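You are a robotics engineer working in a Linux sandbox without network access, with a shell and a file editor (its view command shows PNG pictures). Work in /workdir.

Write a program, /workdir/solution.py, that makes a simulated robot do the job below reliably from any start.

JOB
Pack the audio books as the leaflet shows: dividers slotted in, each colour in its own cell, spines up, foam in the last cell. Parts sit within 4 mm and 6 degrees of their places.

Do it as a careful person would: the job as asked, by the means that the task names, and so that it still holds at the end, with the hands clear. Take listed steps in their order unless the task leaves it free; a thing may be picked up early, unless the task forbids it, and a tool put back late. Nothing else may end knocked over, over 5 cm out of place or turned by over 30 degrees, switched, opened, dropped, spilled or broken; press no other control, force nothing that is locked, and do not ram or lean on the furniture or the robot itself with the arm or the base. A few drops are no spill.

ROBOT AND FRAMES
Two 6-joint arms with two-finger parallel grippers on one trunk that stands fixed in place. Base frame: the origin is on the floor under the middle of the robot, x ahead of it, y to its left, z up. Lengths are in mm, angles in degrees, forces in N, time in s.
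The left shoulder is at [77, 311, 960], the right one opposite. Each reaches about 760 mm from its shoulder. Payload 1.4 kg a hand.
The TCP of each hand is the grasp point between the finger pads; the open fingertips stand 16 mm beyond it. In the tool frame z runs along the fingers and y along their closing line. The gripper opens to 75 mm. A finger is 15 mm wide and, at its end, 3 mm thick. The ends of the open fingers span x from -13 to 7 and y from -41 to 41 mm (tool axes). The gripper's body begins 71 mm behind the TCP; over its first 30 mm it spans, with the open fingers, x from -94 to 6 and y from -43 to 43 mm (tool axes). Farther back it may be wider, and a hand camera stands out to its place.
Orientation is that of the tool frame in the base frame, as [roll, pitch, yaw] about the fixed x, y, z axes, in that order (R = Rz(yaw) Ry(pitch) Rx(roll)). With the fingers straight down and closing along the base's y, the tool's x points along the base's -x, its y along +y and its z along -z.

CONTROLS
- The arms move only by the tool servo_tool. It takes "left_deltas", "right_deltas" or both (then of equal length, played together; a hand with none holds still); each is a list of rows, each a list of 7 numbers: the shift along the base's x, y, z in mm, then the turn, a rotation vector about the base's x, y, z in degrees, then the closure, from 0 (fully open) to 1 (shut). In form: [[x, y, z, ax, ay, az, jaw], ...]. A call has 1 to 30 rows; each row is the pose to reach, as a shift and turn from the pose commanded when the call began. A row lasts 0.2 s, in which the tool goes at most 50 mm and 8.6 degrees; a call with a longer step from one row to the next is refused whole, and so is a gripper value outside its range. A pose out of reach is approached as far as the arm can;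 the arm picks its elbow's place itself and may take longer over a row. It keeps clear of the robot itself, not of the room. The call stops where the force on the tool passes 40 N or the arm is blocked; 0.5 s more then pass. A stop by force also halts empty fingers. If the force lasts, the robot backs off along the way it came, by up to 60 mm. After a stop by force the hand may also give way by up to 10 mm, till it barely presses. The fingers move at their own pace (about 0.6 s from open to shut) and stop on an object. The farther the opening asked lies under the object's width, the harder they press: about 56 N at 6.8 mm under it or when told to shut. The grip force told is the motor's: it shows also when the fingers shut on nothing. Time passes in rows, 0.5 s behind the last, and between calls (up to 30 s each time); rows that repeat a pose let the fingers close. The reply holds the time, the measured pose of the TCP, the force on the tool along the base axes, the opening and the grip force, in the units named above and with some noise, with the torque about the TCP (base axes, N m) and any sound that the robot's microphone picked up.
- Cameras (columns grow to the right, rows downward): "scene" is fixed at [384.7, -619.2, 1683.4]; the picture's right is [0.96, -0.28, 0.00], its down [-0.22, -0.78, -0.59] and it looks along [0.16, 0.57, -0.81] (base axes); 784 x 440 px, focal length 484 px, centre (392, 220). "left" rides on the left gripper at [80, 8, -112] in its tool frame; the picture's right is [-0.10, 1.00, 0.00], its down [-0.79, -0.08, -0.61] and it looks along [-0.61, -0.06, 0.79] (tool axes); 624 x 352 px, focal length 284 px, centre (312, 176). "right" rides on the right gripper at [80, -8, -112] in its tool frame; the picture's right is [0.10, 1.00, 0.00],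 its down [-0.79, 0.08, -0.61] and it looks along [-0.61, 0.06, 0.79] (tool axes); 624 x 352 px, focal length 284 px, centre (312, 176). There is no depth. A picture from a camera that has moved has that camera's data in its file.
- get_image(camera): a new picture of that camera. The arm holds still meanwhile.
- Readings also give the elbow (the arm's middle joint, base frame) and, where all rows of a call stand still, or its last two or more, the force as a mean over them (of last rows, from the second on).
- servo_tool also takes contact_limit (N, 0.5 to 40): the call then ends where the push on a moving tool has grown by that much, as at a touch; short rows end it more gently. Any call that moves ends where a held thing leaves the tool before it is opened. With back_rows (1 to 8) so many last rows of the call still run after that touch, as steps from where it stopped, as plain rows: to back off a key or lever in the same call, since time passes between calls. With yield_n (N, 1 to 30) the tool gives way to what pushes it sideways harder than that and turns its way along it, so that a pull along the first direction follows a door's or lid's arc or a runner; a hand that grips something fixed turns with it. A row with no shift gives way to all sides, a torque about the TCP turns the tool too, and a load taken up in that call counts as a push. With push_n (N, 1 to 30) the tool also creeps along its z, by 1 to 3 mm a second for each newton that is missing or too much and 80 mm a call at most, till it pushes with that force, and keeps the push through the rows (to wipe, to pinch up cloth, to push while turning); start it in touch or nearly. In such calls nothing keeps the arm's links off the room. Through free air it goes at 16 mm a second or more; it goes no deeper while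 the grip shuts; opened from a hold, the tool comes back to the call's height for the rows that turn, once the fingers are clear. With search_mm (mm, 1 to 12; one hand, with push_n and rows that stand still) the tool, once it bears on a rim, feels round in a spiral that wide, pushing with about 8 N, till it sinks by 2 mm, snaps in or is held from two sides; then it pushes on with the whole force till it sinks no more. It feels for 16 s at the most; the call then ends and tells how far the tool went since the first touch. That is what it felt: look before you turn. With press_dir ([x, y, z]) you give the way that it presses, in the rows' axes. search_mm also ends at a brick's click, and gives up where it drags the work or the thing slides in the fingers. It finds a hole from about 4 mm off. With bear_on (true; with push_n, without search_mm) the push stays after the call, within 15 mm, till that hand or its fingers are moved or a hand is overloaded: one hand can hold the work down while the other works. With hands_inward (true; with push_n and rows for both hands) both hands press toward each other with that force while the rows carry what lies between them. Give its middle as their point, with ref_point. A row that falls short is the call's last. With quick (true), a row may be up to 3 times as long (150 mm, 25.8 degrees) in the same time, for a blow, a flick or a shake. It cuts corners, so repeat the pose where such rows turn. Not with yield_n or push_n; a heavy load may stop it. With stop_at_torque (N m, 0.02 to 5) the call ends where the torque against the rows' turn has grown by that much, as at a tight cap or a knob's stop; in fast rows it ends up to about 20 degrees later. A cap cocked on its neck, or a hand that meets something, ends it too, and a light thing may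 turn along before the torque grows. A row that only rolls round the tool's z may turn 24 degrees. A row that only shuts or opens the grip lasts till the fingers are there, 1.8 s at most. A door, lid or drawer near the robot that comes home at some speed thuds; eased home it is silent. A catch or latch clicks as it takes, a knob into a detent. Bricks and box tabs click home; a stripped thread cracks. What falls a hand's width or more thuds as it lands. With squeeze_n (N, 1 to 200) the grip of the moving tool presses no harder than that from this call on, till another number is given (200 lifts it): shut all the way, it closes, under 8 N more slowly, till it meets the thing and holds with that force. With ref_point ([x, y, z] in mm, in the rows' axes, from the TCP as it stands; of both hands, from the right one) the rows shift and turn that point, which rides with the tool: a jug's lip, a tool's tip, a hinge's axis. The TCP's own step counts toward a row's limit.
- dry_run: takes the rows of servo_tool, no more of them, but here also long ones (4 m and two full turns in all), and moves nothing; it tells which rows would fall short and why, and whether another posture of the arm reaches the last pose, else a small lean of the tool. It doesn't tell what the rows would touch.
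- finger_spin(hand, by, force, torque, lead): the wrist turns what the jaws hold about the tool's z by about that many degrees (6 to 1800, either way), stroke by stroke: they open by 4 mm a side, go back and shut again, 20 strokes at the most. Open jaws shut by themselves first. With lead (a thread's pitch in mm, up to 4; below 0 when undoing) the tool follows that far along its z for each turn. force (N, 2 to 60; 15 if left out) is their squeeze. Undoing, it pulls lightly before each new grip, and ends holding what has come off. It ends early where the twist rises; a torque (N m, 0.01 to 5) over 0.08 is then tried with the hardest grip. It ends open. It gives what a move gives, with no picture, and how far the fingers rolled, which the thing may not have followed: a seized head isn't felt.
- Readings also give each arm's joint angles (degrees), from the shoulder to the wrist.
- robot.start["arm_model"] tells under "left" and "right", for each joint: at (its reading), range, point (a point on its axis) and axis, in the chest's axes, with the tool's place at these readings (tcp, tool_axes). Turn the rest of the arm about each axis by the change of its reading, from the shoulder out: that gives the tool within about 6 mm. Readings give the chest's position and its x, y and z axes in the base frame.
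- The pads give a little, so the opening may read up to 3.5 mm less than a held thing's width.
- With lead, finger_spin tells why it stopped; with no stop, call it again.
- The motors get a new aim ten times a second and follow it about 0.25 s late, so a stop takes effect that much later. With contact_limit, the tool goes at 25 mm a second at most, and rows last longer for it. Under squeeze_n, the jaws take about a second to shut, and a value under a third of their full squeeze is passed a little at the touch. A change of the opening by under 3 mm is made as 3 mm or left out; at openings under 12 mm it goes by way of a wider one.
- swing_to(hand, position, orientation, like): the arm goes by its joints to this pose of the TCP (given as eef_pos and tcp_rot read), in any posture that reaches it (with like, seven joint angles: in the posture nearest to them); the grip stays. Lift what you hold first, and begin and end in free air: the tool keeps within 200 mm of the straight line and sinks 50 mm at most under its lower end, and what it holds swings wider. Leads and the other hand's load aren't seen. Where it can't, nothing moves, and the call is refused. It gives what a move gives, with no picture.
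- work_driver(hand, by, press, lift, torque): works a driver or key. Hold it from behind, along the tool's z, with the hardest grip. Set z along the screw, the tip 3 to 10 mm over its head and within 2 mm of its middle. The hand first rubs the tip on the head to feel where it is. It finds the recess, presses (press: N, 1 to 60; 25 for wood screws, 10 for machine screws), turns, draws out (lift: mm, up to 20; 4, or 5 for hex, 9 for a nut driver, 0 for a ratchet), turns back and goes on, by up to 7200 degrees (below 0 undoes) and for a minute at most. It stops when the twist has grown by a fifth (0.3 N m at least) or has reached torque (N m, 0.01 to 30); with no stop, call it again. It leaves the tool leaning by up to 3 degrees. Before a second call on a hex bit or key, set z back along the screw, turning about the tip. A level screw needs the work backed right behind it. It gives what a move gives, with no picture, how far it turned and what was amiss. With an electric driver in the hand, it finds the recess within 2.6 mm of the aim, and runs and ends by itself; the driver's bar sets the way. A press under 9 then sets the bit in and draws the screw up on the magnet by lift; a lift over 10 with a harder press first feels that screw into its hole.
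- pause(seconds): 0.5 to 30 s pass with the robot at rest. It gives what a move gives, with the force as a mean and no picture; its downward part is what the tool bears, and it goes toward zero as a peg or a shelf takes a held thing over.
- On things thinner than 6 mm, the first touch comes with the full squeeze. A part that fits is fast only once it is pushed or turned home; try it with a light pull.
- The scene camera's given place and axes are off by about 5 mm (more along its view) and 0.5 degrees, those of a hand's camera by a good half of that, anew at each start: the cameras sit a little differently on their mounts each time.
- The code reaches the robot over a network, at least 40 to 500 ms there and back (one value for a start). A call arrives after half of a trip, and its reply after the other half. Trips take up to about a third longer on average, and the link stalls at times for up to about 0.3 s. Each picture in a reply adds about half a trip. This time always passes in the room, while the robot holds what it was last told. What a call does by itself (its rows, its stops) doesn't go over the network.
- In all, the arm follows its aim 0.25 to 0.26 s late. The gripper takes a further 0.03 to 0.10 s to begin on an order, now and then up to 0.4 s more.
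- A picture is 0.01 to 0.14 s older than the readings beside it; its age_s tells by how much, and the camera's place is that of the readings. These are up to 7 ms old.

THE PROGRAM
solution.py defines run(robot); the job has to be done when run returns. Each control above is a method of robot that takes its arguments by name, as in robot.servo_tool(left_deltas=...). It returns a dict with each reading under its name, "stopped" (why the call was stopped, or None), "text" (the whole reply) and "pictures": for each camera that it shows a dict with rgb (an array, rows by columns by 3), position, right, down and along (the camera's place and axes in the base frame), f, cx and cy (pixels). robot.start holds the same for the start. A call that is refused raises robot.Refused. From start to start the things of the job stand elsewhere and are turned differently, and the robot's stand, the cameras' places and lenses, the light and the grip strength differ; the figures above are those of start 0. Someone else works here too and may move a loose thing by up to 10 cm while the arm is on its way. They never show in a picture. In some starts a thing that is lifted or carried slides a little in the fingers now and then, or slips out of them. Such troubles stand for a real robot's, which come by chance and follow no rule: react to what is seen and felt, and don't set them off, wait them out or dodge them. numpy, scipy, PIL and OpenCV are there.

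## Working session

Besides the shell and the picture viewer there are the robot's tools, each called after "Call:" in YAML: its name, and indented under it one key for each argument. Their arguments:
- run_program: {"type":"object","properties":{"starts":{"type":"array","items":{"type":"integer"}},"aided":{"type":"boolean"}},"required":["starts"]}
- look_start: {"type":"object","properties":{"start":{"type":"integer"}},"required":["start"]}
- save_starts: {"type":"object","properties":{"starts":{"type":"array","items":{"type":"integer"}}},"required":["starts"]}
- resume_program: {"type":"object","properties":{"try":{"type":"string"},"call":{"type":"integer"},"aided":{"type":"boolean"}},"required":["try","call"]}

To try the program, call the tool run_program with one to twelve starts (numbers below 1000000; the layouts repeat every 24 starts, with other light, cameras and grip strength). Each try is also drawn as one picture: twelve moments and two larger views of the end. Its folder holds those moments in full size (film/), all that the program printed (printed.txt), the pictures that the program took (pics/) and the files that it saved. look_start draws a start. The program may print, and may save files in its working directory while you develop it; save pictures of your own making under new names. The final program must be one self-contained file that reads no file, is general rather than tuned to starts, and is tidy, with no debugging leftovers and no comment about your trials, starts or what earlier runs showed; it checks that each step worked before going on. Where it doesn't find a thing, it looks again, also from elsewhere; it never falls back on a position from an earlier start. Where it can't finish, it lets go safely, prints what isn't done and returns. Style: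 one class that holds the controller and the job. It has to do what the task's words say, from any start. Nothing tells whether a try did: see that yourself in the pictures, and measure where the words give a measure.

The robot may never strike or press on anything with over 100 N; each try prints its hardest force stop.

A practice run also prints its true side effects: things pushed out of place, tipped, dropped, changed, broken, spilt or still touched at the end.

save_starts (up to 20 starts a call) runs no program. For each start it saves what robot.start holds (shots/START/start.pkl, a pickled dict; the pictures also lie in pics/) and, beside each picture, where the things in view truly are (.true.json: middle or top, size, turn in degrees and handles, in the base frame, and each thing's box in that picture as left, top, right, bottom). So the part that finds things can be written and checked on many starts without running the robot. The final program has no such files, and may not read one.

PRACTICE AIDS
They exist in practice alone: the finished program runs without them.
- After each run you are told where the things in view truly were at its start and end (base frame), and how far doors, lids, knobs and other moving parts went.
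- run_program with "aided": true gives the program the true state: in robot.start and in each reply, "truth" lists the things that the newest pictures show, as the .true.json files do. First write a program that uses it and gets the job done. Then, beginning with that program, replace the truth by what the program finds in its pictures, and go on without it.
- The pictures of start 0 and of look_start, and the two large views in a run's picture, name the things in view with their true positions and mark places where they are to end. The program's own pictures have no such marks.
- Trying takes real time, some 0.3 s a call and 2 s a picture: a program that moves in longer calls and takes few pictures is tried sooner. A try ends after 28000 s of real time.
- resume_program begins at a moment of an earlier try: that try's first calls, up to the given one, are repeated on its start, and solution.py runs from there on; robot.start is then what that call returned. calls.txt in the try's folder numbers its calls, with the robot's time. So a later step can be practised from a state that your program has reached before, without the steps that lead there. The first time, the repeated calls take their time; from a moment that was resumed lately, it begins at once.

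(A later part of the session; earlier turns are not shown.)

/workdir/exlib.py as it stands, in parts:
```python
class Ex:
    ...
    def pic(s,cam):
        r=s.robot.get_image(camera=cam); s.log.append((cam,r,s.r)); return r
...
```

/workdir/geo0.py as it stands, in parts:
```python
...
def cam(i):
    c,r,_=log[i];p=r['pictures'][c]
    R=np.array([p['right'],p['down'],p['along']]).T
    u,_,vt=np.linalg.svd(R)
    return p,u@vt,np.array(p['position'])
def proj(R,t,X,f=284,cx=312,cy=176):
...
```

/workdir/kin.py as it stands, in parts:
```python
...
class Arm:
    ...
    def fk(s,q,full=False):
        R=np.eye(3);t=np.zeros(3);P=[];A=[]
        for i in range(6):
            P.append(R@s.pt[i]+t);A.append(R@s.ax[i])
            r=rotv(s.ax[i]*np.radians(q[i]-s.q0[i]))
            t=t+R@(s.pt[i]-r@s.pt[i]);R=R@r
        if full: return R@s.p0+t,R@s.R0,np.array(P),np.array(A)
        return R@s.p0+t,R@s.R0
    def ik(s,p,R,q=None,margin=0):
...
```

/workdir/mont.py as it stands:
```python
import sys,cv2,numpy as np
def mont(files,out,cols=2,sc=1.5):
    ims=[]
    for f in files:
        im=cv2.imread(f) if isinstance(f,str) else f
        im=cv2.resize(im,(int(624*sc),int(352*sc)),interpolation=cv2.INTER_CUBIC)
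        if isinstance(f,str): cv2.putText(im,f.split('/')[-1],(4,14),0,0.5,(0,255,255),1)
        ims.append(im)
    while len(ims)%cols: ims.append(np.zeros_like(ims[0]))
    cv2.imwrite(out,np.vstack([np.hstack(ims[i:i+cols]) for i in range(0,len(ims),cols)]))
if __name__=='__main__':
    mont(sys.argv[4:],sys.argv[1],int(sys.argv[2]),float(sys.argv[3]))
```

```bash
cd /workdir; cat > an1.py <<'EOF'
from kin import *
np.set_printoptions(precision=2,suppress=True,linewidth=200)
d=pickle.load(open('runs/005_start12/log.pkl','rb'))
arm=Arm(d['start'],'left')
for i,(a,p,R,r) in enumerate(d['moves'][:108]):
    if a!='left': continue
    if 12<i<28 or 52<i<72: continue
    pm=np.array(r['left_eef_pos']);Rm=Rot.from_euler('xyz',r['left_tcp_rot'],degrees=True).as_matrix()
    qj=np.array(r['left_joint angles'])[arm.idx]
    qc,_=arm.ik(p,R,qj);qm,_=arm.ik(pm,Rm,qj)
    print(i,r['clock'],p.round(0),pm-p,qm-qc,(arm.fk(qj)[0]-pm).round(1),r['left_wrist_force'])
EOF
python3 an1.py
```

```text
0 2.9 [ 260.  460. 1000.] [-0.3 -0.5  0.2] [ 0.31 -0.39  0.38 -0.31  0.51  0.51] [ 0.   0.1 -0.1] [-0.2, -0.5, 0.6]
2 9.5 [475. 142. 877.] [-4.9   0.74  1.  ] [ 0.04 -0.75  0.77  0.4  -0.26 -0.09] [ 0.   0.3 -0.1] [-2.2, 0.7, 0.5]
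3 11.0 [480. 123. 909.] [-0.95  1.08  3.6 ] [-0.25 -0.97  0.78 -0.4  -0.58 -0.45] [0.1 0.2 0.1] [-3.0, 2.8, -2.4]
4 13.6 [538. 137. 891.] [ 1.8  -0.99  5.49] [ 0.16  0.43 -2.05  1.11  0.39  0.24] [ 0.3 -0.3  0.2] [3.9, -1.1, 1.4]
5 15.9 [531. 130. 878.] [-2.03  1.44 -8.35] [-0.25  0.97  0.03  0.21 -0.66 -0.6 ] [-0.5 -0.4 -0.2] [1.9, -0.4, 0.0]
6 18.3 [489. 245. 965.] [-1.67  0.21 -6.68] [ 0.13  0.2   1.12 -0.71  0.4   0.43] [ 0.1 -0.2 -0. ] [4.3, 0.9, -0.5]
7 22.2 [444.  26. 946.] [1.04 1.33 4.81] [-0.3  -0.33 -0.5   0.32 -0.31 -0.43] [ 0.1 -0.  -0.1] [-1.9, 1.4, 0.5]
8 24.3 [413.  76. 957.] [-0.71  0.15 -4.81] [ 0.16  0.44  0.39 -0.21  0.39  0.33] [-0.3 -0.5 -0.4] [1.6, -2.5, 0.6]
9 26.4 [482. 140. 911.] [0.84 2.09 1.57] [-0.19 -0.32  0.19 -0.18  0.29  0.07] [-0.2 -0.5 -0. ] [1.6, -0.1, 0.2]
10 28.5 [451. 214. 959.] [-1.39  2.22 -7.82] [-0.12  0.79  0.49 -0.1   0.36 -0.08] [ 0.2 -0.4 -0.1] [0.0, 0.1, -1.1]
11 31.0 [475.  95. 885.] [-0.68  0.81  3.  ] [-0.12 -0.7   0.49 -0.16 -0.25 -0.25] [-0.2 -0.2  0.3] [-4.6, 2.5, -1.1]
12 32.8 [468.  60. 906.] [-1.03  1.37  1.95] [-0.21 -0.75  0.87 -0.38 -0.43 -0.39] [ 0.2 -0.4  0.6] [-3.4, 1.5, -2.0]
28 68.8 [440.  60. 900.] [ 7.6  5.5 10.3] [-1.8   2.53 -6.66  5.66 -2.82 -4.2 ] [-0.   0.3 -0.3] [-4.3, 3.1, -1.3]
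29 69.9 [441.  60. 900.] [ 7.6  5.1 10. ] [-1.77  2.48 -6.49  5.43 -2.82 -4.09] [ 0.   0.  -0.1] [-3.7, 1.0, -1.4]
30 70.8 [442.  60. 900.] [ 8.2  4.6 10.8] [-1.75  2.68 -7.01  5.75 -2.82 -4.07] [-0.1 -0.4  0.4] [-3.1, 1.1, -1.3]
31 71.7 [443.  60. 900.] [ 8.5  3.7 10.2] [-1.65  2.81 -7.08  5.62 -2.74 -3.99] [-0.1 -0.3  0.4] [-1.2, 1.6, -0.1]
32 72.6 [444.  60. 900.] [ 7.6  3.7 10.2] [-1.62  2.58 -6.71  5.45 -2.82 -3.96] [-0.2 -0.3  0.4] [-3.1, 2.3, -0.5]
33 73.5 [445.  60. 900.] [ 7.3  3.6 11.4] [-1.58  2.53 -6.92  5.72 -2.78 -3.83] [ 0.2  0.1 -0.5] [-3.0, 1.4, 0.3]
34 74.3 [446.  60. 900.] [ 7.1  3.4 11.1] [-1.54  2.54 -6.87  5.67 -2.77 -3.79] [ 0.1 -0.1  0.4] [-1.7, 1.8, -1.5]
35 75.2 [447.  60. 900.] [ 7.3  3.1 10.8] [-1.51  2.66 -7.01  5.71 -2.73 -3.67] [0.2 0.3 0. ] [-2.2, 2.1, -0.9]
36 76.1 [448.  60. 900.] [ 6.3  3.3 11.6] [-1.46  2.42 -6.8   5.76 -2.72 -3.62] [0.3 0.1 0.1] [-3.0, 1.9, 0.0]
37 77.2 [447.  60. 900.] [ 7.4  3.3 11.6] [-1.54  2.64 -7.16  5.88 -2.74 -3.69] [0.2 0.1 0.1] [-2.3, 1.6, -1.1]
38 78.1 [446.  60. 900.] [ 8.2  3.3 11.6] [-1.6   2.8  -7.4   5.95 -2.76 -3.75] [0.4 0.  0.4] [-0.4, -0.3, 0.3]
39 79.0 [445.  60. 900.] [ 8.9  2.9 11.6] [-1.61  2.98 -7.69  6.04 -2.79 -3.86] [-0.1 -0.  -0.1] [1.2, -0.6, -0.2]
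40 79.8 [444.  60. 900.] [8.6 3.9 9.8] [-1.69  3.17 -7.63  6.13 -2.78 -3.89] [ 0.1 -0.3  0.3] [1.9, -0.5, -0.2]
41 80.8 [443.  60. 900.] [8.4 3.7 8.9] [-1.67  3.38 -7.78  6.27 -2.83 -4.03] [ 0.1 -0.3  0.5] [1.6, -2.6, 0.2]
42 81.6 [442.  60. 900.] [7.6 4.4 6.8] [-1.69  3.52 -7.55  6.26 -2.8  -3.99] [ 0.3 -0.1  0.3] [2.6, -1.1, 0.2]
43 82.5 [441.  60. 900.] [7.1 4.9 5.5] [-1.72  3.58 -7.37  6.22 -2.84 -4.09] [ 0.3 -0.6  0.4] [3.5, -3.1, 0.2]
44 83.4 [440.  60. 900.] [7.3 5.3 3.7] [-1.77  3.74 -7.21  6.04 -2.81 -4.12] [ 0.3 -0.4  0.4] [2.3, -1.1, 0.4]
45 84.3 [439.  60. 900.] [7.5 5.6 3.1] [-1.84  3.82 -7.22  6.03 -2.88 -4.17] [ 0.3 -0.4  0.4] [2.2, -1.8, 0.4]
46 85.1 [438.  60. 900.] [7.1 5.5 3.5] [-1.8   3.72 -7.13  6.05 -2.87 -4.14] [-0.1 -0.1 -0.1] [2.1, -0.8, 0.3]
47 86.0 [437.  60. 900.] [8.  5.3 3.5] [-1.85  3.92 -7.44  6.15 -2.89 -4.19] [ 0.   0.1 -0.1] [1.7, -1.6, -0.1]
48 86.9 [436.  60. 900.] [8.1 4.5 3.7] [-1.77  4.03 -7.65  6.26 -2.87 -4.11] [-0.2 -0.4 -0. ] [2.6, -1.1, 0.6]
49 87.8 [435.  60. 900.] [8.1 5.  3.6] [-1.83  3.94 -7.48  6.16 -2.89 -4.17] [ 0.1 -0.4 -0.3] [1.9, -1.9, 0.5]
50 88.7 [434.  60. 900.] [7.5 4.6 3.5] [-1.77  3.94 -7.45  6.23 -2.92 -4.1 ] [ 0.2 -0.2 -0.2] [2.7, -1.7, 0.5]
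51 89.9 [440.  60. 900.] [5.9 4.2 7.4] [-1.59  2.85 -6.56  5.7  -2.81 -3.74] [-0.1 -0.4  0.3] [-1.5, 0.7, -0.5]
52 90.8 [440.  61. 900.] [7.1 3.  8.4] [-1.53  3.01 -7.02  5.8  -2.76 -3.62] [ 0.2 -0.2  0.3] [-0.7, -0.1, 0.0]
72 108.8 [440.  55. 900.] [ 7.4  6.  11.2] [-1.88  2.37 -6.61  5.71 -2.91 -4.18] [ 0.4 -0.1  0.1] [-3.6, 2.4, -1.2]
73 109.7 [440.  54. 900.] [ 7.5  5.4 11.2] [-1.82  2.48 -6.79  5.78 -2.9  -4.13] [ 0.1 -0.4 -0. ] [-4.4, 3.2, -1.8]
74 110.8 [440.  60. 900.] [7.5 1.9 9.4] [-1.44  3.23 -7.61  6.17 -2.76 -3.63] [ 0.2 -0.  -0.1] [1.4, -0.7, 1.2]
75 111.7 [440.  60. 901.] [7.7 2.5 8.3] [-1.52  3.23 -7.36  5.92 -2.76 -3.6 ] [-0.  -0.6  0. ] [2.4, -2.0, 0.7]
76 112.7 [440.  60. 902.] [7.5 2.5 7.3] [-1.47  3.28 -7.2   5.77 -2.66 -3.55] [ 0.2 -0.6  0. ] [1.2, 0.0, -0.4]
77 113.6 [440.  60. 903.] [7.5 2.5 6.2] [-1.47  3.31 -7.01  5.54 -2.66 -3.55] [ 0.2 -0.6  0.1] [0.8, 0.3, 0.0]
78 114.5 [440.  60. 904.] [7.5 3.1 5.3] [-1.54  3.5  -7.13  5.69 -2.68 -3.59] [-0.1 -0.  -0.1] [0.4, 0.3, -0.4]
79 115.4 [440.  60. 905.] [6.3 3.  4.2] [-1.44  3.43 -6.78  5.54 -2.64 -3.57] [-0.1 -0.2 -0.1] [-1.3, 0.8, -0.5]
80 116.3 [440.  60. 906.] [6.1 3.6 3.8] [-1.51  3.42 -6.67  5.53 -2.71 -3.62] [-0.6 -0.4 -0.3] [1.0, -1.0, -0.9]
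81 117.2 [440.  60. 907.] [5.8 3.9 3.2] [-1.51  3.48 -6.65  5.58 -2.66 -3.6 ] [-0.2 -0.7  0.2] [-0.7, 0.7, -1.2]
82 118.1 [440.  60. 908.] [6.5 3.5 4.3] [-1.52  3.54 -6.97  5.71 -2.71 -3.64] [-0.1 -0.8  0.3] [-0.8, -0.2, -0.8]
83 119.2 [440.  60. 907.] [6.6 3.5 5.3] [-1.53  3.53 -7.19  5.93 -2.71 -3.64] [ 0.2 -0.1  0.3] [-0.4, 0.5, -0.7]
84 120.1 [440.  60. 906.] [6.6 3.6 6.3] [-1.54  3.48 -7.34  6.13 -2.71 -3.66] [-0.2  0.  -0.1] [0.2, -0.9, -0.1]
85 121.0 [440.  60. 905.] [6.8 3.4 7.2] [-1.55  3.38 -7.37  6.12 -2.76 -3.68] [0. 0. 0.] [1.1, -1.2, 0.7]
86 122.0 [440.  60. 904.] [6.9 3.6 8.1] [-1.57  3.34 -7.52  6.32 -2.74 -3.61] [-0.1 -0.2 -0.3] [2.0, -1.5, 0.3]
87 122.8 [440.  60. 903.] [6.8 3.6 7.8] [-1.57  3.31 -7.41  6.24 -2.74 -3.6 ] [-0.1 -0.1  0.1] [2.0, -1.2, 0.6]
88 123.7 [440.  60. 902.] [6.2 3.4 7.7] [-1.47  3.24 -7.28  6.23 -2.65 -3.6 ] [ 0.2 -0.4 -0.1] [-1.0, 0.8, -0.3]
89 124.7 [440.  60. 901.] [6.9 3.4 8.9] [-1.53  3.21 -7.5   6.34 -2.68 -3.58] [ 0.2 -0.2  0.5] [0.8, -0.3, 0.3]
90 125.6 [440.  60. 900.] [6.9 3.5 8.8] [-1.54  3.19 -7.43  6.3  -2.68 -3.59] [ 0.1 -0.2  0.3] [1.3, -1.0, 1.4]
91 126.5 [440.  60. 899.] [7.3 2.9 9.7] [-1.52  3.17 -7.61  6.36 -2.72 -3.59] [ 0.1 -0.5 -0.3] [1.7, -0.6, 1.5]
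92 127.4 [440.  60. 898.] [7.2 2.8 9.9] [-1.48  3.05 -7.45  6.24 -2.66 -3.57] [ 0.2 -0.4 -0.1] [2.8, -1.8, 2.4]
93 128.3 [440.  60. 897.] [ 7.7  3.1 10.4] [-1.55  3.09 -7.63  6.37 -2.68 -3.63] [-0.1 -0.2 -0. ] [0.4, -0.6, 1.4]
94 129.2 [440.  60. 896.] [6.7 3.9 8.3] [-1.57  3.04 -7.09  6.1  -2.69 -3.62] [-0.  -0.4  0.4] [-0.1, 0.0, 0.1]
95 130.1 [440.  60. 895.] [6.8 3.8 8.9] [-1.58  2.9  -6.99  6.01 -2.73 -3.65] [-0.2 -0.3 -0.1] [1.9, -1.8, 1.7]
96 131.0 [440.  60. 894.] [6.8 3.5 9.9] [-1.55  2.9  -7.22  6.24 -2.73 -3.62] [ 0.3 -0.  -0.1] [3.2, -2.9, 0.6]
97 132.1 [440.  60. 900.] [6.  3.6 6. ] [-1.48  3.19 -6.8   5.82 -2.63 -3.51] [0.6 0.3 0.4] [-0.7, 0.6, -1.2]
98 134.6 [440.  60. 900.] [6.2 3.6 6.1] [-1.53  3.17 -6.8   5.78 -2.73 -3.56] [0.4 0.3 0.3] [-1.1, 0.0, -0.9]
99 137.1 [440.  60. 900.] [6.3 3.6 6.4] [-1.51  3.1  -6.73  5.7  -2.68 -3.56] [ 0.3  0.3 -0. ] [1.5, -1.4, 0.1]
100 139.6 [440.  60. 900.] [6.3 3.6 6.3] [-1.51  3.1  -6.72  5.68 -2.68 -3.56] [0.3 0.3 0.1] [-1.0, -0.4, -0.9]
101 142.1 [440.  60. 900.] [6.4 3.6 6.4] [-1.52  3.12 -6.77  5.71 -2.68 -3.57] [ 0.2  0.3 -0. ] [-0.8, 0.4, 0.1]
102 143.1 [440.  60. 900.] [6.4 3.6 6.4] [-1.49  3.17 -6.86  5.8  -2.58 -3.53] [ 0.2  0.3 -0. ] [-1.0, -0.5, -0.6]
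103 144.5 [440.  60. 900.] [6.5 3.5 6.5] [-1.48  3.2  -6.93  5.85 -2.58 -3.53] [ 0.1  0.4 -0.1] [-0.4, -0.2, -0.4]
104 145.6 [440.  60. 900.] [6.5 3.4 6.5] [-1.47  3.22 -6.96  5.86 -2.58 -3.52] [0.5 0.2 0.4] [-1.4, 1.3, 0.2]
105 147.0 [440.  60. 900.] [6.7 3.6 6.5] [-1.51  3.23 -6.98  5.86 -2.59 -3.55] [0.3 0.  0.4] [-0.9, 0.1, -0.9]
106 148.1 [440.  60. 900.] [6.7 3.6 6.5] [-1.51  3.22 -6.97  5.84 -2.61 -3.65] [-0.1 -0.6  0.4] [-0.6, 0.5, -0.2]
107 151.8 [ 260.  460. 1000.] [ 6.4  3.  10.1] [ 0.85  3.94 -6.18  4.9   0.73 -1.21] [ 0.4 -0.2  0.2] [-2.5, -2.0, -2.5]
```

```bash
cd /workdir; cat > an1.py <<'EOF'
from kin import *
np.set_printoptions(precision=2,suppress=True,linewidth=200)
d=pickle.load(open('runs/005_start12/log.pkl','rb'))
arm=Arm(d['start'],'left')
for i,(a,p,R,r) in enumerate(d['moves'][:28]):
    if a!='left' or i<13: continue
    pm=np.array(r['left_eef_pos']);Rm=Rot.from_euler('xyz',r['left_tcp_rot'],degrees=True).as_matrix()
    qj=np.array(r['left_joint angles'])[arm.idx]
    qc,_=arm.ik(p,R,qj);qm,_=arm.ik(pm,Rm,qj)
    print(i,r['clock'],p.round(0),pm-p,qc.round(0),qm-qc,[l for l in r['text'].split('\n') if not l.startswith(('left_','right_','chest','clock'))])
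d=pickle.load(open('runs/005_start8/log.pkl','rb'))
arm=Arm(d['start'],'right');n=0
for i,(a,p,R,r) in enumerate(d['moves']):
    if a!='right' or i<134 or i>200: continue
    pm=np.array(r[a+'_eef_pos']);Rm=Rot.from_euler('xyz',r[a+'_tcp_rot'],degrees=True).as_matrix()
    qj=np.array(r[a+'_joint angles'])[arm.idx]
    qc,_=arm.ik(p,R,qj);qm,_=arm.ik(pm,Rm,qj)
    print(i,p.round(0),pm,qm-qc)
EOF
python3 an1.py
```

```text
13 35.1 [451. 158. 936.] [ 0.55 -0.59 -3.46] [20. 20. 92. 45. 89. -2.] [ 0.13  0.72 -0.31  0.1   0.3   0.42] ["left joints allow a turn about the tool's z of: [120.0, -120.0]"]
14 36.9 [476. 112. 940.] [2.05 1.02 7.1 ] [24. 47. 46. 78. 91.  8.] [-0.28 -0.3  -1.13  0.58 -0.26 -0.4 ] ["left joints allow a turn about the tool's z of: [130.0, -110.0]"]
15 39.6 [557. 215. 904.] [0.34 0.67 5.7 ] [  8.  54.  42.  74.  74. -57.] [ 0.07 -1.04  0.67 -0.44  0.47  0.25] ["left joints allow a turn about the tool's z of: [60.0, -30.0]"]
16 41.7 [430. 196. 953.] [ -6.67   3.65 -12.46] [ 13.  11. 100.  44.  79. -23.] [-0.45  0.69  1.51  0.06 -0.46 -0.61] ["left joints allow a turn about the tool's z of: [90.0, -150.0]"]
17 43.2 [449. 166. 943.] [-0.68  2.23  1.24] [ 17.  18.  93.  46.  80. -21.] [-0.44 -0.66  0.69 -0.37 -0.55 -0.55] ["left joints allow a turn about the tool's z of: [100.0, -140.0]"]
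18 45.8 [365. 365. 876.] [ 2.96 -1.99  3.58] [-10.  20. 105.  53.  89. -19.] [ 0.28 -0.79  0.05 -0.41 -0.27  0.24] ["left joints allow a turn about the tool's z of: [100.0, -140.0]"]
19 47.7 [279. 304. 923.] [ 3.85 -0.46  1.82] [ -0. -20. 134.  46.  94.  10.] [-0.1   0.18 -0.41 -0.46 -0.36 -0.23] ["left joints allow a turn about the tool's z of: [140.0, -110.0]"]
20 49.5 [290. 342. 962.] [-2.08 -0.04  0.26] [ -9.  -3. 111.  67.  89.  -9.] [-0.05 -0.51  0.42  0.02  0.12  0.31] ["left joints allow a turn about the tool's z of: [110.0, -130.0]"]
21 51.3 [240. 316. 907.] [ 9.81  4.79 10.79] [ -3. -32. 144.  45.  95.  12.] [-2.26  5.27 -5.52  2.73 -2.38 -4.74] ["left hand out of reach, approached as far as the arm can: row 4 (row 4: the arm would meet the robot's body; short by 12.0 mm and 4.0 degrees)", "left joints allow a turn about the tool's z of: [0.0, -120.0]"]
22 53.8 [340. 397. 897.] [7.29 4.92 8.92] [-18.   7. 115.  49.  81. -47.] [ 0.84  2.75 -5.24  4.47  2.02 -1.75] ["left joints allow a turn about the tool's z of: [70.0, -180.0]"]
23 56.0 [328. 314. 920.] [7.81 5.37 5.04] [ -3.   3. 114.  55.  90.  -1.] [-1.08  4.58 -5.97  4.77 -1.13 -3.98] ["left joints allow a turn about the tool's z of: [120.0, -130.0]"]
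24 59.0 [365. 442. 950.] [6.97 4.01 8.21] [-20.  15.  93.  70.  86. -77.] [ 0.99  2.05 -4.18  2.94  2.41 -1.39] ["left joints allow a turn about the tool's z of: [30.0, -210.0]"]
25 60.7 [436. 387. 896.] [7.41 3.71 9.68] [ -6.  34.  80.  68.  94. -56.] [ 0.35  3.   -6.51  5.37  1.52 -2.37] ["left joints allow a turn about the tool's z of: [60.0, -180.0]"]
26 64.4 [288. 311. 905.] [8.57 3.4  8.88] [ -5.  -7. 127.  51.  95.  32.] [-1.79  3.83 -5.4   3.74 -2.57 -4.23] ["left joints allow a turn about the tool's z of: [160.0, -90.0]"]
27 66.2 [330. 304. 907.] [4.31 4.65 6.67] [ -1.  -1. 122.  46.  94.  16.] [-1.26  3.53 -5.22  4.79 -1.36 -3.37] ["left joints allow a turn about the tool's z of: [140.0, -110.0]"]
134 [440. -60. 900.] [440.1 -60.8 902.9] [-0.21 -0.61  0.35 -0.2  -0.35 -0.19]
135 [441. -60. 900.] [440.2 -60.1 901.6] [-0.09 -0.57  0.58 -0.37 -0.4  -0.15]
136 [442. -60. 900.] [441.4 -59.6 901.8] [-0.03 -0.55  0.5  -0.38 -0.3  -0.01]
137 [443. -60. 900.] [442.6 -60.1 902.1] [-0.11 -0.5   0.34 -0.18 -0.35  0.02]
138 [444. -60. 900.] [443.1 -59.1 903. ] [ 0.02 -0.63  0.37 -0.21 -0.37  0.02]
139 [445. -60. 900.] [444.  -59.1 903.4] [ 0.05 -0.74  0.46 -0.26 -0.28  0.14]
140 [446. -60. 900.] [444.8 -59.1 902.5] [ 0.06 -0.75  0.69 -0.47 -0.28  0.15]
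141 [447. -60. 900.] [446.7 -57.9 903.1] [ 0.13 -0.43  0.05 -0.14 -0.26  0.21]
142 [448. -60. 900.] [446.8 -58.1 903.1] [ 0.18 -0.63  0.36 -0.23 -0.21  0.35]
143 [447. -60. 900.] [446.7 -57.9 903.2] [ 0.13 -0.43  0.01 -0.09 -0.23  0.31]
144 [446. -60. 900.] [446.7 -57.9 903.1] [ 0.06 -0.23 -0.28 -0.01 -0.25  0.25]
145 [445. -60. 900.] [445.9 -56.9 903.3] [ 0.17 -0.15 -0.43 -0.04 -0.22  0.14]
146 [444. -60. 900.] [444.8 -58.3 901.5] [ 0.03  0.05 -0.39  0.06 -0.25  0.07]
147 [443. -60. 900.] [443.6 -58.9 900.2] [-0.06  0.26 -0.47  0.22 -0.38 -0.06]
148 [442. -60. 900.] [443.1 -58.8 899.6] [-0.05  0.45 -0.64  0.25 -0.29 -0.04]
149 [441. -60. 900.] [442.2 -59.2 898.3] [-0.12  0.67 -0.72  0.31 -0.36 -0.16]
150 [440. -60. 900.] [440.8 -60.  896.5] [-0.19  0.77 -0.49  0.19 -0.4  -0.19]
151 [439. -60. 900.] [439.6 -60.  895.8] [-0.19  0.97 -0.68  0.41 -0.41 -0.14]
152 [438. -60. 900.] [439.  -60.3 896.2] [-0.25  0.99 -0.8   0.49 -0.43 -0.2 ]
153 [437. -60. 900.] [438.  -61.  895.4] [-0.3   0.97 -0.59  0.33 -0.39 -0.34]
154 [436. -60. 900.] [437.  -59.8 895.5] [-0.2   1.08 -0.77  0.37 -0.45 -0.25]
155 [435. -60. 900.] [435.2 -60.9 895.2] [-0.25  0.92 -0.46  0.35 -0.43 -0.28]
156 [434. -60. 900.] [435.2 -60.9 895.1] [-0.32  1.12 -0.75  0.42 -0.45 -0.35]
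157 [440. -60. 900.] [436.  -61.2 895.7] [ 0.01 -0.07  1.   -0.2  -0.36  0.05]
158 [440. -59. 900.] [437.3 -60.3 897. ] [-0.08 -0.1   0.78 -0.19 -0.37 -0.08]
159 [440. -58. 900.] [437.3 -59.9 897.3] [-0.16 -0.33  1.09 -0.42 -0.42 -0.18]
160 [440. -57. 900.] [438.8 -58.2 899.4] [-0.18 -0.37  0.72 -0.36 -0.41 -0.17]
161 [440. -56. 900.] [439.2 -56.9 900.6] [-0.2  -0.57  0.79 -0.53 -0.48 -0.24]
162 [440. -55. 900.] [440.1 -56.1 902.7] [-0.29 -0.62  0.42 -0.24 -0.51 -0.26]
163 [440. -54. 900.] [440.2 -55.9 902.9] [-0.36 -0.8   0.67 -0.41 -0.48 -0.35]
164 [440. -53. 900.] [439.2 -54.5 902.9] [-0.25 -0.95  0.9  -0.49 -0.48 -0.34]
165 [440. -52. 900.] [440.2 -53.2 903.4] [-0.3  -0.86  0.67 -0.48 -0.49 -0.31]
166 [440. -53. 900.] [440.3 -53.4 903.4] [-0.24 -0.65  0.32 -0.24 -0.53 -0.24]
167 [440. -54. 900.] [440.4 -53.4 903.4] [-0.12 -0.57  0.21 -0.28 -0.44 -0.13]
168 [440. -55. 900.] [440.5 -54.  903.4] [-0.1  -0.42 -0.05 -0.08 -0.49 -0.1 ]
169 [440. -56. 900.] [440.6 -54.4 903.3] [-0.01 -0.25 -0.31  0.09 -0.34  0.09]
170 [440. -57. 900.] [441.  -55.  903.1] [ 0.01 -0.11 -0.48  0.13 -0.34  0.11]
171 [440. -58. 900.] [441.  -55.1 903. ] [ 0.1   0.02 -0.66  0.2  -0.31  0.2 ]
172 [440. -59. 900.] [439.5 -56.7 900.4] [ 0.14  0.08 -0.22  0.07 -0.29  0.31]
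173 [440. -60. 900.] [438.4 -57.3 899. ] [ 0.29  0.24 -0.18  0.16 -0.22  0.4 ]
174 [440. -61. 900.] [438.6 -58.7 898.2] [ 0.24  0.38 -0.25  0.22 -0.2   0.38]
175 [440. -62. 900.] [438.4 -60.2 897.3] [ 0.19  0.53 -0.3   0.34 -0.24  0.37]
176 [440. -63. 900.] [438.7 -60.7 897.3] [ 0.24  0.57 -0.36  0.28 -0.17  0.41]
177 [440. -64. 900.] [438.2 -62.5 896. ] [ 0.21  0.69 -0.27  0.35 -0.11  0.43]
178 [440. -65. 900.] [439.  -63.5 895.3] [ 0.15  0.87 -0.4   0.29 -0.12  0.38]
179 [440. -66. 900.] [439.3 -64.3 895.7] [ 0.15  0.94 -0.6   0.42 -0.12  0.38]
180 [440. -60. 900.] [438.8 -62.1 896.5] [-0.24  0.16  0.47 -0.1  -0.3  -0.13]
181 [440. -60. 901.] [438.8 -62.  896.6] [-0.21  0.13  0.74 -0.42 -0.24 -0.11]
182 [440. -60. 902.] [438.6 -61.9 896.7] [-0.18  0.12  0.95 -0.62 -0.23 -0.09]
183 [440. -60. 903.] [439.9 -61.2 899.1] [-0.21  0.29  0.39 -0.37 -0.27 -0.14]
184 [440. -60. 904.] [439.8 -60.8 900.3] [-0.16  0.31  0.31 -0.3  -0.25 -0.09]
185 [440. -60. 905.] [439.9 -60.9 900.4] [-0.18  0.35  0.45 -0.49 -0.26 -0.11]
186 [440. -60. 906.] [439.3 -61.1 900.4] [-0.15  0.38  0.62 -0.54 -0.22 -0.05]
187 [440. -60. 907.] [439.2 -61.2 901.6] [-0.17  0.4   0.52 -0.4  -0.31 -0.16]
188 [440. -60. 908.] [439.3 -61.2 901.8] [-0.16  0.35  0.8  -0.71 -0.25 -0.16]
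189 [440. -60. 907.] [439.5 -61.5 901.8] [-0.2   0.34  0.59 -0.48 -0.23 -0.11]
190 [440. -60. 906.] [439.5 -61.5 901.8] [-0.2   0.31  0.41 -0.27 -0.23 -0.11]
191 [440. -60. 905.] [439.5 -61.4 901.8] [-0.19  0.28  0.22 -0.05 -0.23 -0.1 ]
192 [440. -60. 904.] [439.9 -61.2 902.1] [-0.21  0.21  0.05  0.04 -0.27 -0.14]
193 [440. -60. 903.] [440.  -60.7 902.1] [-0.14  0.18 -0.12  0.17 -0.2  -0.09]
194 [440. -60. 902.] [440.5 -60.4 902.1] [-0.15  0.15 -0.28  0.22 -0.23 -0.13]
195 [440. -60. 901.] [440.1 -60.5 901. ] [-0.14  0.06 -0.12  0.15 -0.23 -0.11]
196 [440. -60. 900.] [439.9 -60.4 899.7] [-0.11  0.05 -0.02  0.08 -0.22 -0.09]
197 [440. -60. 899.] [439.8 -60.4 899.7] [-0.13  0.07 -0.31  0.42 -0.28 -0.08]
198 [440. -60. 898.] [439.8 -60.5 898.5] [-0.14  0.06 -0.25  0.37 -0.28 -0.1 ]
199 [440. -60. 897.] [440.2 -60.5 898.3] [-0.15 -0.1  -0.14  0.19 -0.27 -0.15]
200 [440. -60. 896.] [440.3 -60.1 897.8] [-0.12 -0.05 -0.34  0.34 -0.26 -0.12]
```

```bash
cd /workdir; cat > vis.py <<'EOF'
import numpy as np, cv2, pickle, itertools
from scipy.spatial.transform import Rotation as Rot
from scipy.ndimage import map_coordinates
from types import SimpleNamespace as NS
def pose(p=(0,0,0),rv=(0,0,0)):
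    T=np.eye(4);T[:3,:3]=Rot.from_rotvec(rv,degrees=True).as_matrix();T[:3,3]=p;return T
def inv(T):
    I=np.eye(4);I[:3,:3]=T[:3,:3].T;I[:3,3]=-I[:3,:3]@T[:3,3];return I
def app(T,X): return np.asarray(X,float)@T[:3,:3].T+T[:3,3]
def twist(T): return np.r_[T[:3,3],Rot.from_matrix(T[:3,:3]).as_rotvec(degrees=True)]
def ptw(v): return pose(v[:3],v[3:])
def view(pic,width=None):
    T=np.eye(4);u,_,vt=np.linalg.svd(np.array([pic['right'],pic['down'],pic['along']]).T);T[:3,:3]=u@vt;T[:3,3]=pic['position']
    return NS(T=T,f=pic['f'],c=np.array([pic['cx'],pic['cy']])-0.5,rgb=pic['rgb'],img=pic['rgb'].astype(np.float32),mask=np.zeros(pic['rgb'].shape[:2],np.uint8))
def project(v,X):
    Y=app(inv(v.T),X);return v.f*Y[...,:2]/np.maximum(Y[...,2:],1e-3)+v.c,Y[...,2]
def rays(v,uv): return np.c_[(uv-v.c)/v.f,np.ones(len(uv))]@v.T[:3,:3].T
def block(x,y,z): return np.array([sorted(x),sorted(y),sorted(z)],float).T
def box_blocks(L=124.5,W=90.5,H=57,t=6,fl=6,lt=4,lh=57,g=2.5,pitch=41):
    B=[block((-L,L),(-W,W),(0,fl))]
    for s in(-1,1):
        B+=[block((-L,L),(s*(W-t),s*W),(0,H)),block((s*(L-t),s*L),(-W,W),(0,H))]
        for a,b in((g,L-t-lt),(-g,-(L-t-lt))): B.append(block((a,b),(s*(W-t-lt),s*(W-t)),(fl,lh)))
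        ys=[-(W-t-lt),-pitch-g,-pitch+g,-g,g,pitch-g,pitch+g,W-t-lt]
        for i in range(4): B.append(block((s*(L-t-lt),s*(L-t)),ys[2*i:2*i+2],(fl,lh)))
    return np.array(B)
def cast(o,d,bodies):
    depth=np.full(len(d),np.inf);who=np.full(len(d),-1);face=np.zeros(len(d),int)
    for k,b in enumerate(bodies):
        Ti=inv(b.T);oo=app(Ti,o);dd=d@Ti[:3,:3].T;dd=1/np.where(np.abs(dd)<1e-9,1e-9,dd)
        t0=(b.blocks[None,:,0]-oo)*dd[:,None];t1=(b.blocks[None,:,1]-oo)*dd[:,None]
        near=np.minimum(t0,t1);tn=near.max(2);tf=np.maximum(t0,t1).min(2)
        tn=np.where((tn<tf)&(tn>0),tn,np.inf);j=tn.argmin(1);i=np.arange(len(d));t=tn[i,j];hit=t<depth
        depth[hit]=t[hit];who[hit]=k;face[hit]=near[i,j].argmax(1)[hit]
    return depth,who,face
def edges_of(blocks):
    E=[]
    for b in blocks:
        for a in range(3):
            for i,j in itertools.product((0,1),(0,1)):
                p=b[0].copy();p[(a+1)%3]=b[i,(a+1)%3];p[(a+2)%3]=b[j,(a+2)%3];q=p.copy();q[a]=b[1,a];E.append((p,q))
    return np.array(E)
def samples(v,b,bodies,step=3.):
    E=edges_of(b.blocks);n=np.maximum(1,np.linalg.norm(E[:,1]-E[:,0],axis=1)//step).astype(int)
    e=np.repeat(np.arange(len(E)),n);fr=(np.concatenate([np.arange(k) for k in n])+0.5)/n[e]
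    D=E[e,1]-E[e,0];X=E[e,0]+fr[:,None]*D;D/=np.linalg.norm(D,axis=1)[:,None]
    uv,z=project(v,app(b.T,X));t=project(v,app(b.T,X+D*0.1))[0]-uv;tl=np.linalg.norm(t,axis=1)
    h,w=v.mask.shape
    ok=(z>20)&(uv>3).all(1)&(uv<[w-4,h-4]).all(1)&(tl>0.1*0.25*v.f/z)
    ok[ok]=v.mask[uv[ok,1].round().astype(int),uv[ok,0].round().astype(int)]==0
    _,first=np.unique(np.round(np.c_[X/step,D*9],0),axis=0,return_index=True) if False else (None,np.arange(len(X)))
    X,D,uv,z,t,e=X[ok],D[ok],uv[ok],z[ok],t[ok]/tl[ok,None],e[ok];nr=np.c_[-t[:,1],t[:,0]]
    o=v.T[:3,3];k=[i for i,x in enumerate(bodies) if x is b][0]
    da,wa,fa=cast(o,rays(v,uv-0.02*nr),bodies);db,wb,fb=cast(o,rays(v,uv+0.02*nr),bodies)
    ona=(np.abs(da-z)<0.5)&(wa==k);onb=(np.abs(db-z)<0.5)&(wb==k)
    ok=(ona|onb)&(np.minimum(da,db)>z-0.5)&~(ona&onb&(fa==fb))
    return NS(X=X[ok],D=D[ok],uv=uv[ok],n=nr[ok],e=e[ok],wa=wa[ok],wb=wb[ok],fa=fa[ok],fb=fb[ok],ona=ona[ok],onb=onb[ok],z=z[ok],k=k)
def profile(img,uv,n,offs):
    t=np.c_[n[:,1],-n[:,0]];acc=0
    for k in(-1.5,-.5,.5,1.5):
        P=(uv+k*t)[:,None]+offs[None,:,None]*n[:,None]
        acc=acc+cv2.remap(img,P[...,0].astype(np.float32),P[...,1].astype(np.float32),cv2.INTER_CUBIC,borderMode=cv2.BORDER_REPLICATE)
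    return acc/4
def hand_mask(v,side,width):
    sg=1 if side=='left' else -1
    M=np.eye(4);u,_,vt=np.linalg.svd(np.array([[-.1*sg,1,0],[-.79,-.08*sg,-.61],[-.61,-.06*sg,.79]]).T);M[:3,:3]=u@vt;M[:3,3]=[80,8*sg,-112]
    c=NS(T=M,f=v.f,c=v.c);m=np.zeros_like(v.mask)
    for s in(-1,1):
        w=width/2
        P=[(x,s*(w+y),z) for x,y,z in[(7,0,16),(-13,0,16),(7,3,16),(-13,3,16),(7,0,-71),(7,25,-71),(-94,0,-71),(-94,25,-71),(7,25,-60),(7,25,-90)]]
        cv2.fillConvexPoly(m,cv2.convexHull(project(c,np.array(P,float))[0].round().astype(np.int32)),1)
    P=[(x,y,z) for x in(7,-94) for y in(-45,45) for z in(-68,-110)]
    cv2.fillConvexPoly(m,cv2.convexHull(project(c,np.array(P,float))[0].round().astype(np.int32)),1)
    v.mask=cv2.dilate(m,np.ones((17,17),np.uint8));return m
def draw(v,S,sc=3,col=(0,0,255),im=None):
    if im is None: im=cv2.resize(v.rgb[...,::-1],None,fx=sc,fy=sc,interpolation=cv2.INTER_CUBIC)
    for p in S: cv2.circle(im,tuple(((p+0.5)*sc*4-2).round().astype(int)),4,col,-1,cv2.LINE_AA,2)
    return im
EOF
cat > cal0.py <<'EOF'
from vis import *
import sys
np.set_printoptions(precision=2,suppress=True,linewidth=200)
def chroma(img):
    L=np.log(np.maximum(img,0)+12);return np.stack([L[...,0]-L[...,1],L[...,1]-L[...,2]],-1)
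def feat(v):
    L=np.log(v.img+20);m=L.mean(2,keepdims=True);v.F=np.ascontiguousarray(m*0.6+(L-m)*2.0)
def strength(v,uv,n,R):
    offs=np.arange(-R-1,R+1.01,0.5);P=profile(v.F,uv,n,offs)
    return offs[2:-2],np.linalg.norm(P[:,4:]-P[:,:-4],axis=2)
def coarse(v,S,R=36):
    F=cv2.GaussianBlur(v.F,(0,0),1.2);gx=cv2.Sobel(F,-1,1,0)/8;gy=cv2.Sobel(F,-1,0,1)/8
    uv=np.vstack([s.uv for s in S]);n=np.vstack([s.n for s in S]);w=np.concatenate([np.where(s.ona&s.onb,0.3,1) for s in S])
    ang=(np.round(np.arctan2(n[:,1],n[:,0])/np.pi*12).astype(int))%12
    G=[]
    for k in range(12):
        a=k*np.pi/12;g=np.linalg.norm(gx*np.cos(a)+gy*np.sin(a),axis=2);p=np.linalg.norm(-gx*np.sin(a)+gy*np.cos(a),axis=2)
        g=np.tanh(np.maximum(g-p,0)/0.08);g[v.mask>0]=0.15;G.append(cv2.GaussianBlur(g,(0,0),1.))
    G=np.array(G);d=np.c_[(uv-v.c)/v.f,np.ones(len(uv))][::2];ang=ang[::2];w=w[::2]
    best=(-1,None);h,wd=v.mask.shape
    grid=np.array(list(itertools.product(np.arange(-7,7.1,.5),np.arange(-7,7.1,.5),np.arange(-6,6.1,1))))
    Rs=Rot.from_rotvec(grid,degrees=True).as_matrix();sc=[]
    for c in np.array_split(np.arange(len(Rs)),10):
        y=np.einsum('nj,kji->kni',d,Rs[c]);u=(v.f*y[...,:2]/y[...,2:]+v.c).round().astype(int)
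        ok=(u[...,0]>=0)&(u[...,0]<wd)&(u[...,1]>=0)&(u[...,1]<h)
        sc.append((np.where(ok,G[ang,u[...,1].clip(0,h-1),u[...,0].clip(0,wd-1)],0.15)*w).sum(1)/w.sum())
    sc=np.concatenate(sc);i=sc.argmax();v.T=v.T@pose(rv=grid[i]);return sc[i],grid[i]
def fitcam(v,bodies,use,sched=(6,4,3,2,2,1.5,1.5),sig=(8,8,8,3,3,3)):
    T0=v.T.copy();W0=np.diag(1/np.array(sig,float)**2)
    for it,R in enumerate(sched):
        S=[samples(v,b,bodies) for b in use]
        X=np.vstack([app(b.T,s.X) for b,s in zip(use,S)]);uv=np.vstack([s.uv for s in S]);n=np.vstack([s.n for s in S])
        if len(X)<30: return None
        offs,g=strength(v,uv,n,R+1)
        pk=(g[:,1:-1]>=g[:,:-2])&(g[:,1:-1]>g[:,2:])
        sc=np.where(pk,np.tanh(g[:,1:-1]/0.4)*np.exp(-0.5*(offs[1:-1]/R)**2),0);j=sc.argmax(1)+1;i=np.arange(len(j))
        a,b,c=g[i,j-1],g[i,j],g[i,j+1];d=offs[j]+0.25*(a-c)/np.minimum(a-2*b+c,-1e-6)
        w0=np.where(sc.max(1)>0,np.tanh(b/0.3)**2,0);d=np.where(w0>0,d,0);tgt=uv+d[:,None]*n
        for k in range(4):
            Y=app(inv(v.T),X);u=v.f*Y[:,:2]/Y[:,2:]+v.c;r=((tgt-u)*n).sum(1)
            a=v.f/Y[:,2:]*np.c_[n,-(n*Y[:,:2]).sum(1)/Y[:,2]]
            J=-np.c_[a,np.cross(Y,a)*np.pi/180];w=w0/(1+(r/(0.3*R))**2)**2/(1.0**2)
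            H=J.T@(J*w[:,None]);dx=np.linalg.solve(H+W0,J.T@(w*r)-W0@twist(inv(T0)@v.T));v.T=v.T@ptw(dx)
    return NS(H=H,r=r,w=w,w0=w0,uv=u,tgt=tgt,n=n,S=S,X=X,inl=np.mean((np.abs(r)<0.7)&(w0>0.1)))
def world(tr,dy,rx):
    b=[t for t in tr if t['name']=='cassette box'][0]
    B=[NS(T=pose([*b['centre'][:2],740],[0,0,b['yaw']+90]),blocks=box_blocks())]
    for y0,sg in((225+dy,1),(-165+dy,-1)):
        for k in range(4):
            for x in(-66,66):
                if k==0 and x>0: continue
                B.append(NS(T=pose([rx+x,y0+sg*40*k,746]),blocks=np.array([block((-54.5,54.5),(-8.5,8.5),(0,70))])))
    return B
if __name__=='__main__':
  for run,dy in(('005_start12',50),('005_start8',0)):
    d=pickle.load(open(f'runs/{run}/log.pkl','rb'));B=world(d['start']['truth'],dy,395);out=[];ims=[]
    for i,(c,r,rr) in enumerate(d['log']):
        if c=='scene': continue
        v=view(r['pictures'][c]);feat(v);hand_mask(v,c,rr[c+'_gripper_width']);T0=v.T.copy()
        S=[samples(v,b,B) for b in B];sc=coarse(v,S);f=fitcam(v,B,B)
        print(i,c,sc,twist(inv(T0)@v.T),len(f.r),round(f.inl,2),flush=True)
        out.append((i,c,T0,v.T,f.H,f.inl,rr));
        im=draw(v,f.uv);cs,_=cv2.findContours(cv2.resize(v.mask,None,fx=3,fy=3),cv2.RETR_LIST,cv2.CHAIN_APPROX_SIMPLE);cv2.drawContours(im,cs,-1,(255,255,0),1)
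        cv2.imwrite(f'v/{run}_{i}.png',im)
    pickle.dump(out,open(f'v/{run}.pkl','wb'))
EOF
time python3 cal0.py | head -40
```

```text
1 left (np.float64(0.586154227030776), array([-2. , -0.5, -1. ])) [-5.54 -0.14 -7.11 -3.07  0.6   0.37] 1514 0.65
2 left (np.float64(0.5581055621502913), array([-1.5, -0.5, -2. ])) [-2.42  2.02 -4.71 -1.91 -0.16 -0.85] 1060 0.55
3 left (np.float64(0.5547469202995142), array([-3. ,  1.5,  3. ])) [-0.89  4.62 -0.36 -2.06  1.59  2.64] 1448 0.54
4 left (np.float64(0.5647873598320264), array([-0.5, -0.5, -2. ])) [-3.04 -6.2  -4.13 -2.86  0.23 -0.49] 1022 0.57
5 left (np.float64(0.5914387048664395), array([-1.5,  1. ,  2. ])) [-5.21  5.16 -5.64 -0.82  1.72  2.76] 1414 0.62
6 left (np.float64(0.4951892304980005), array([ 0.5, -2. , -3. ])) [-6.31 -5.08  1.83 -0.22 -1.21 -2.15] 1309 0.5
7 left (np.float64(0.5122730437089421), array([-1., -2., -3.])) [-6.75 -8.12 -7.97 -3.12 -1.12 -2.05] 1540 0.52
8 left (np.float64(0.6032674402217727), array([-2. , -0.5, -1. ])) [-5.54  0.7  -7.19 -2.94  0.32  0.3 ] 1353 0.7
9 left (np.float64(0.6422714481226214), array([-2. ,  0.5,  1. ])) [-7.38  4.97 -6.51 -1.92  1.41  1.99] 1939 0.66
10 left (np.float64(0.4941177020185983), array([-3.5, -1. , -2. ])) [-3.33  4.36 -0.83 -2.55 -0.6  -1.23] 860 0.52
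11 left (np.float64(0.46092391155407353), array([-0.5, -1.5, -3. ])) [ 0.85 -0.9  -2.52 -0.79 -1.88 -2.82] 987 0.47
12 left (np.float64(0.5984591414433736), array([-2. , -0.5, -1. ])) [-3.2   4.03 -3.08 -1.79 -0.16 -0.69] 1430 0.61
13 left (np.float64(0.6449263115874023), array([-2., -1., -1.])) [-6.19 -3.33 -6.37 -3.03  0.04 -0.34] 1308 0.67
14 left (np.float64(0.5806645763453676), array([-1.5,  1. ,  2. ])) [-0.98 -0.35 -1.55 -1.46  1.1   2.41] 1714 0.56
15 left (np.float64(0.6400138967427615), array([-2.5,  0. ,  1. ])) [-6.15  1.92 -6.86 -2.58  1.09  1.21] 1934 0.62
16 left (np.float64(0.5867410553249383), array([-2.5,  0. ,  1. ])) [-4.82  3.12 -7.48 -2.68  0.8   1.32] 1866 0.68
17 left (np.float64(0.6207505260810359), array([-2.5,  0.5,  1. ])) [-0.41 -3.81 -6.28 -3.07  0.85  0.86] 1266 0.64
18 left (np.float64(0.5757203328604696), array([-4., -1.,  0.])) [ -0.19  -3.94 -10.32  -4.21  -0.23  -0.74] 1747 0.7
19 left (np.float64(0.6955158243610543), array([-2.5,  0.5,  0. ])) [-0.   -3.69 -6.28 -3.31  0.49  0.49] 1618 0.65
20 left (np.float64(0.5980406923996292), array([-4. , -0.5,  0. ])) [ -0.65  -3.32 -10.12  -4.02   0.05  -0.33] 2059 0.69
21 left (np.float64(0.6105467565168203), array([-2. ,  1.5,  2. ])) [-3.15 -2.52 -7.65 -2.39  2.29  2.49] 1734 0.64
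22 left (np.float64(0.6577549310687241), array([-2.5,  0.5,  0. ])) [ 0.16 -4.13 -5.36 -3.17  0.24  0.05] 1172 0.69
23 left (np.float64(0.6286245351616975), array([-0.5,  2. ,  2. ])) [-6.71  0.67 -9.66 -0.49  3.05  2.69] 1287 0.82
24 left (np.float64(0.706810117613781), array([-1.,  1.,  2.])) [-8.75 -2.86 -6.91 -1.71  3.26  1.81] 1077 0.77
25 left (np.float64(0.574905506061732), array([-2.5, -1. , -1. ])) [ 2.7  -6.45 -7.52 -3.84 -1.12 -1.18] 1742 0.74
26 left (np.float64(0.5915608728486818), array([-3. , -0.5,  0. ])) [-0.55 -6.65 -8.22 -4.05 -0.08 -0.46] 1654 0.71
27 left (np.float64(0.493800498055737), array([-1. , -1.5, -3. ])) [-3.39  1.4  -6.71 -1.54 -1.17 -1.56] 1236 0.56
28 left (np.float64(0.5070841096176437), array([-3., -2., -2.])) [-2.78  4.53 -1.75 -2.21 -1.51 -1.41] 1106 0.52
29 left (np.float64(0.5192104031274771), array([-1. , -1.5, -3. ])) [-4.41 -2.35 -5.37 -2.12 -0.96 -1.88] 1295 0.51
30 left (np.float64(0.5155858028677838), array([-1., -2., -3.])) [-5.37  0.29 -8.35 -1.71 -1.2  -1.23] 1275 0.61
31 left (np.float64(0.4962550589427588), array([-1. , -1.5, -3. ])) [-2.73  0.82 -5.77 -1.46 -1.22 -1.84] 1212 0.48
32 left (np.float64(0.5229153527327344), array([-1., -2., -3.])) [-4.99 -1.49 -5.92 -1.86 -1.2  -1.75] 1265 0.5
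33 left (np.float64(0.510081430607666), array([-1., -2., -3.])) [-4.95  0.29 -7.88 -1.63 -1.27 -1.31] 1287 0.59
34 left (np.float64(0.5439508242247515), array([-1., -2., -3.])) [-4.42  0.24 -6.81 -1.53 -1.29 -1.54] 1188 0.58
35 left (np.float64(0.5169464491005428), array([-1., -2., -3.])) [-4.45  1.37 -5.31 -1.24 -1.2  -1.8 ] 1011 0.47
36 left (np.float64(0.5235809576866661), array([-1., -2., -3.])) [-4.24  2.6  -5.09 -0.99 -1.2  -1.87] 1075 0.5
37 left (np.float64(0.5159771772588274), array([-1., -2., -3.])) [-3.47  3.21 -4.89 -0.86 -1.29 -2.05] 1128 0.49
38 left (np.float64(0.5143993303533788), array([-1., -2., -3.])) [-3.76  3.02 -4.9  -0.9  -1.24 -1.96] 1157 0.5
39 right (np.float64(0.6483654250349814), array([-0.5, -1. , -1. ])) [ 1.77  4.36 -0.17  0.07 -1.48 -0.97] 1753 0.54
40 right (np.float64(0.6463433972468732), array([-1.5, -0.5,  0. ])) [ 4.76  5.75 -2.1  -0.87 -1.18 -0.92] 1767 0.55Traceback (most recent call last):
  File "/workdir/cal0.py", line 61, in <module>
    print(i,c,sc,twist(inv(T0)@v.T),len(f.r),round(f.inl,2),flush=True)
    ~~~~~^^^^^^^^^^^^^^^^^^^^^^^^^^^^^^^^^^^^^^^^^^^^^^^^^^^^^^^^^^^^^^
BrokenPipeError: [Errno 32] Broken pipe
Exception ignored on flushing sys.stdout:
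BrokenPipeError: [Errno 32] Broken pipe

real	0m50.407s
user	0m48.818s
sys	0m1.172s
```

```bash
cd /workdir; python3 mont.py v/a.png 2 1.5 v/005_start12_{2,9,11,20,31,38}.png
```

```text
(no output)
```

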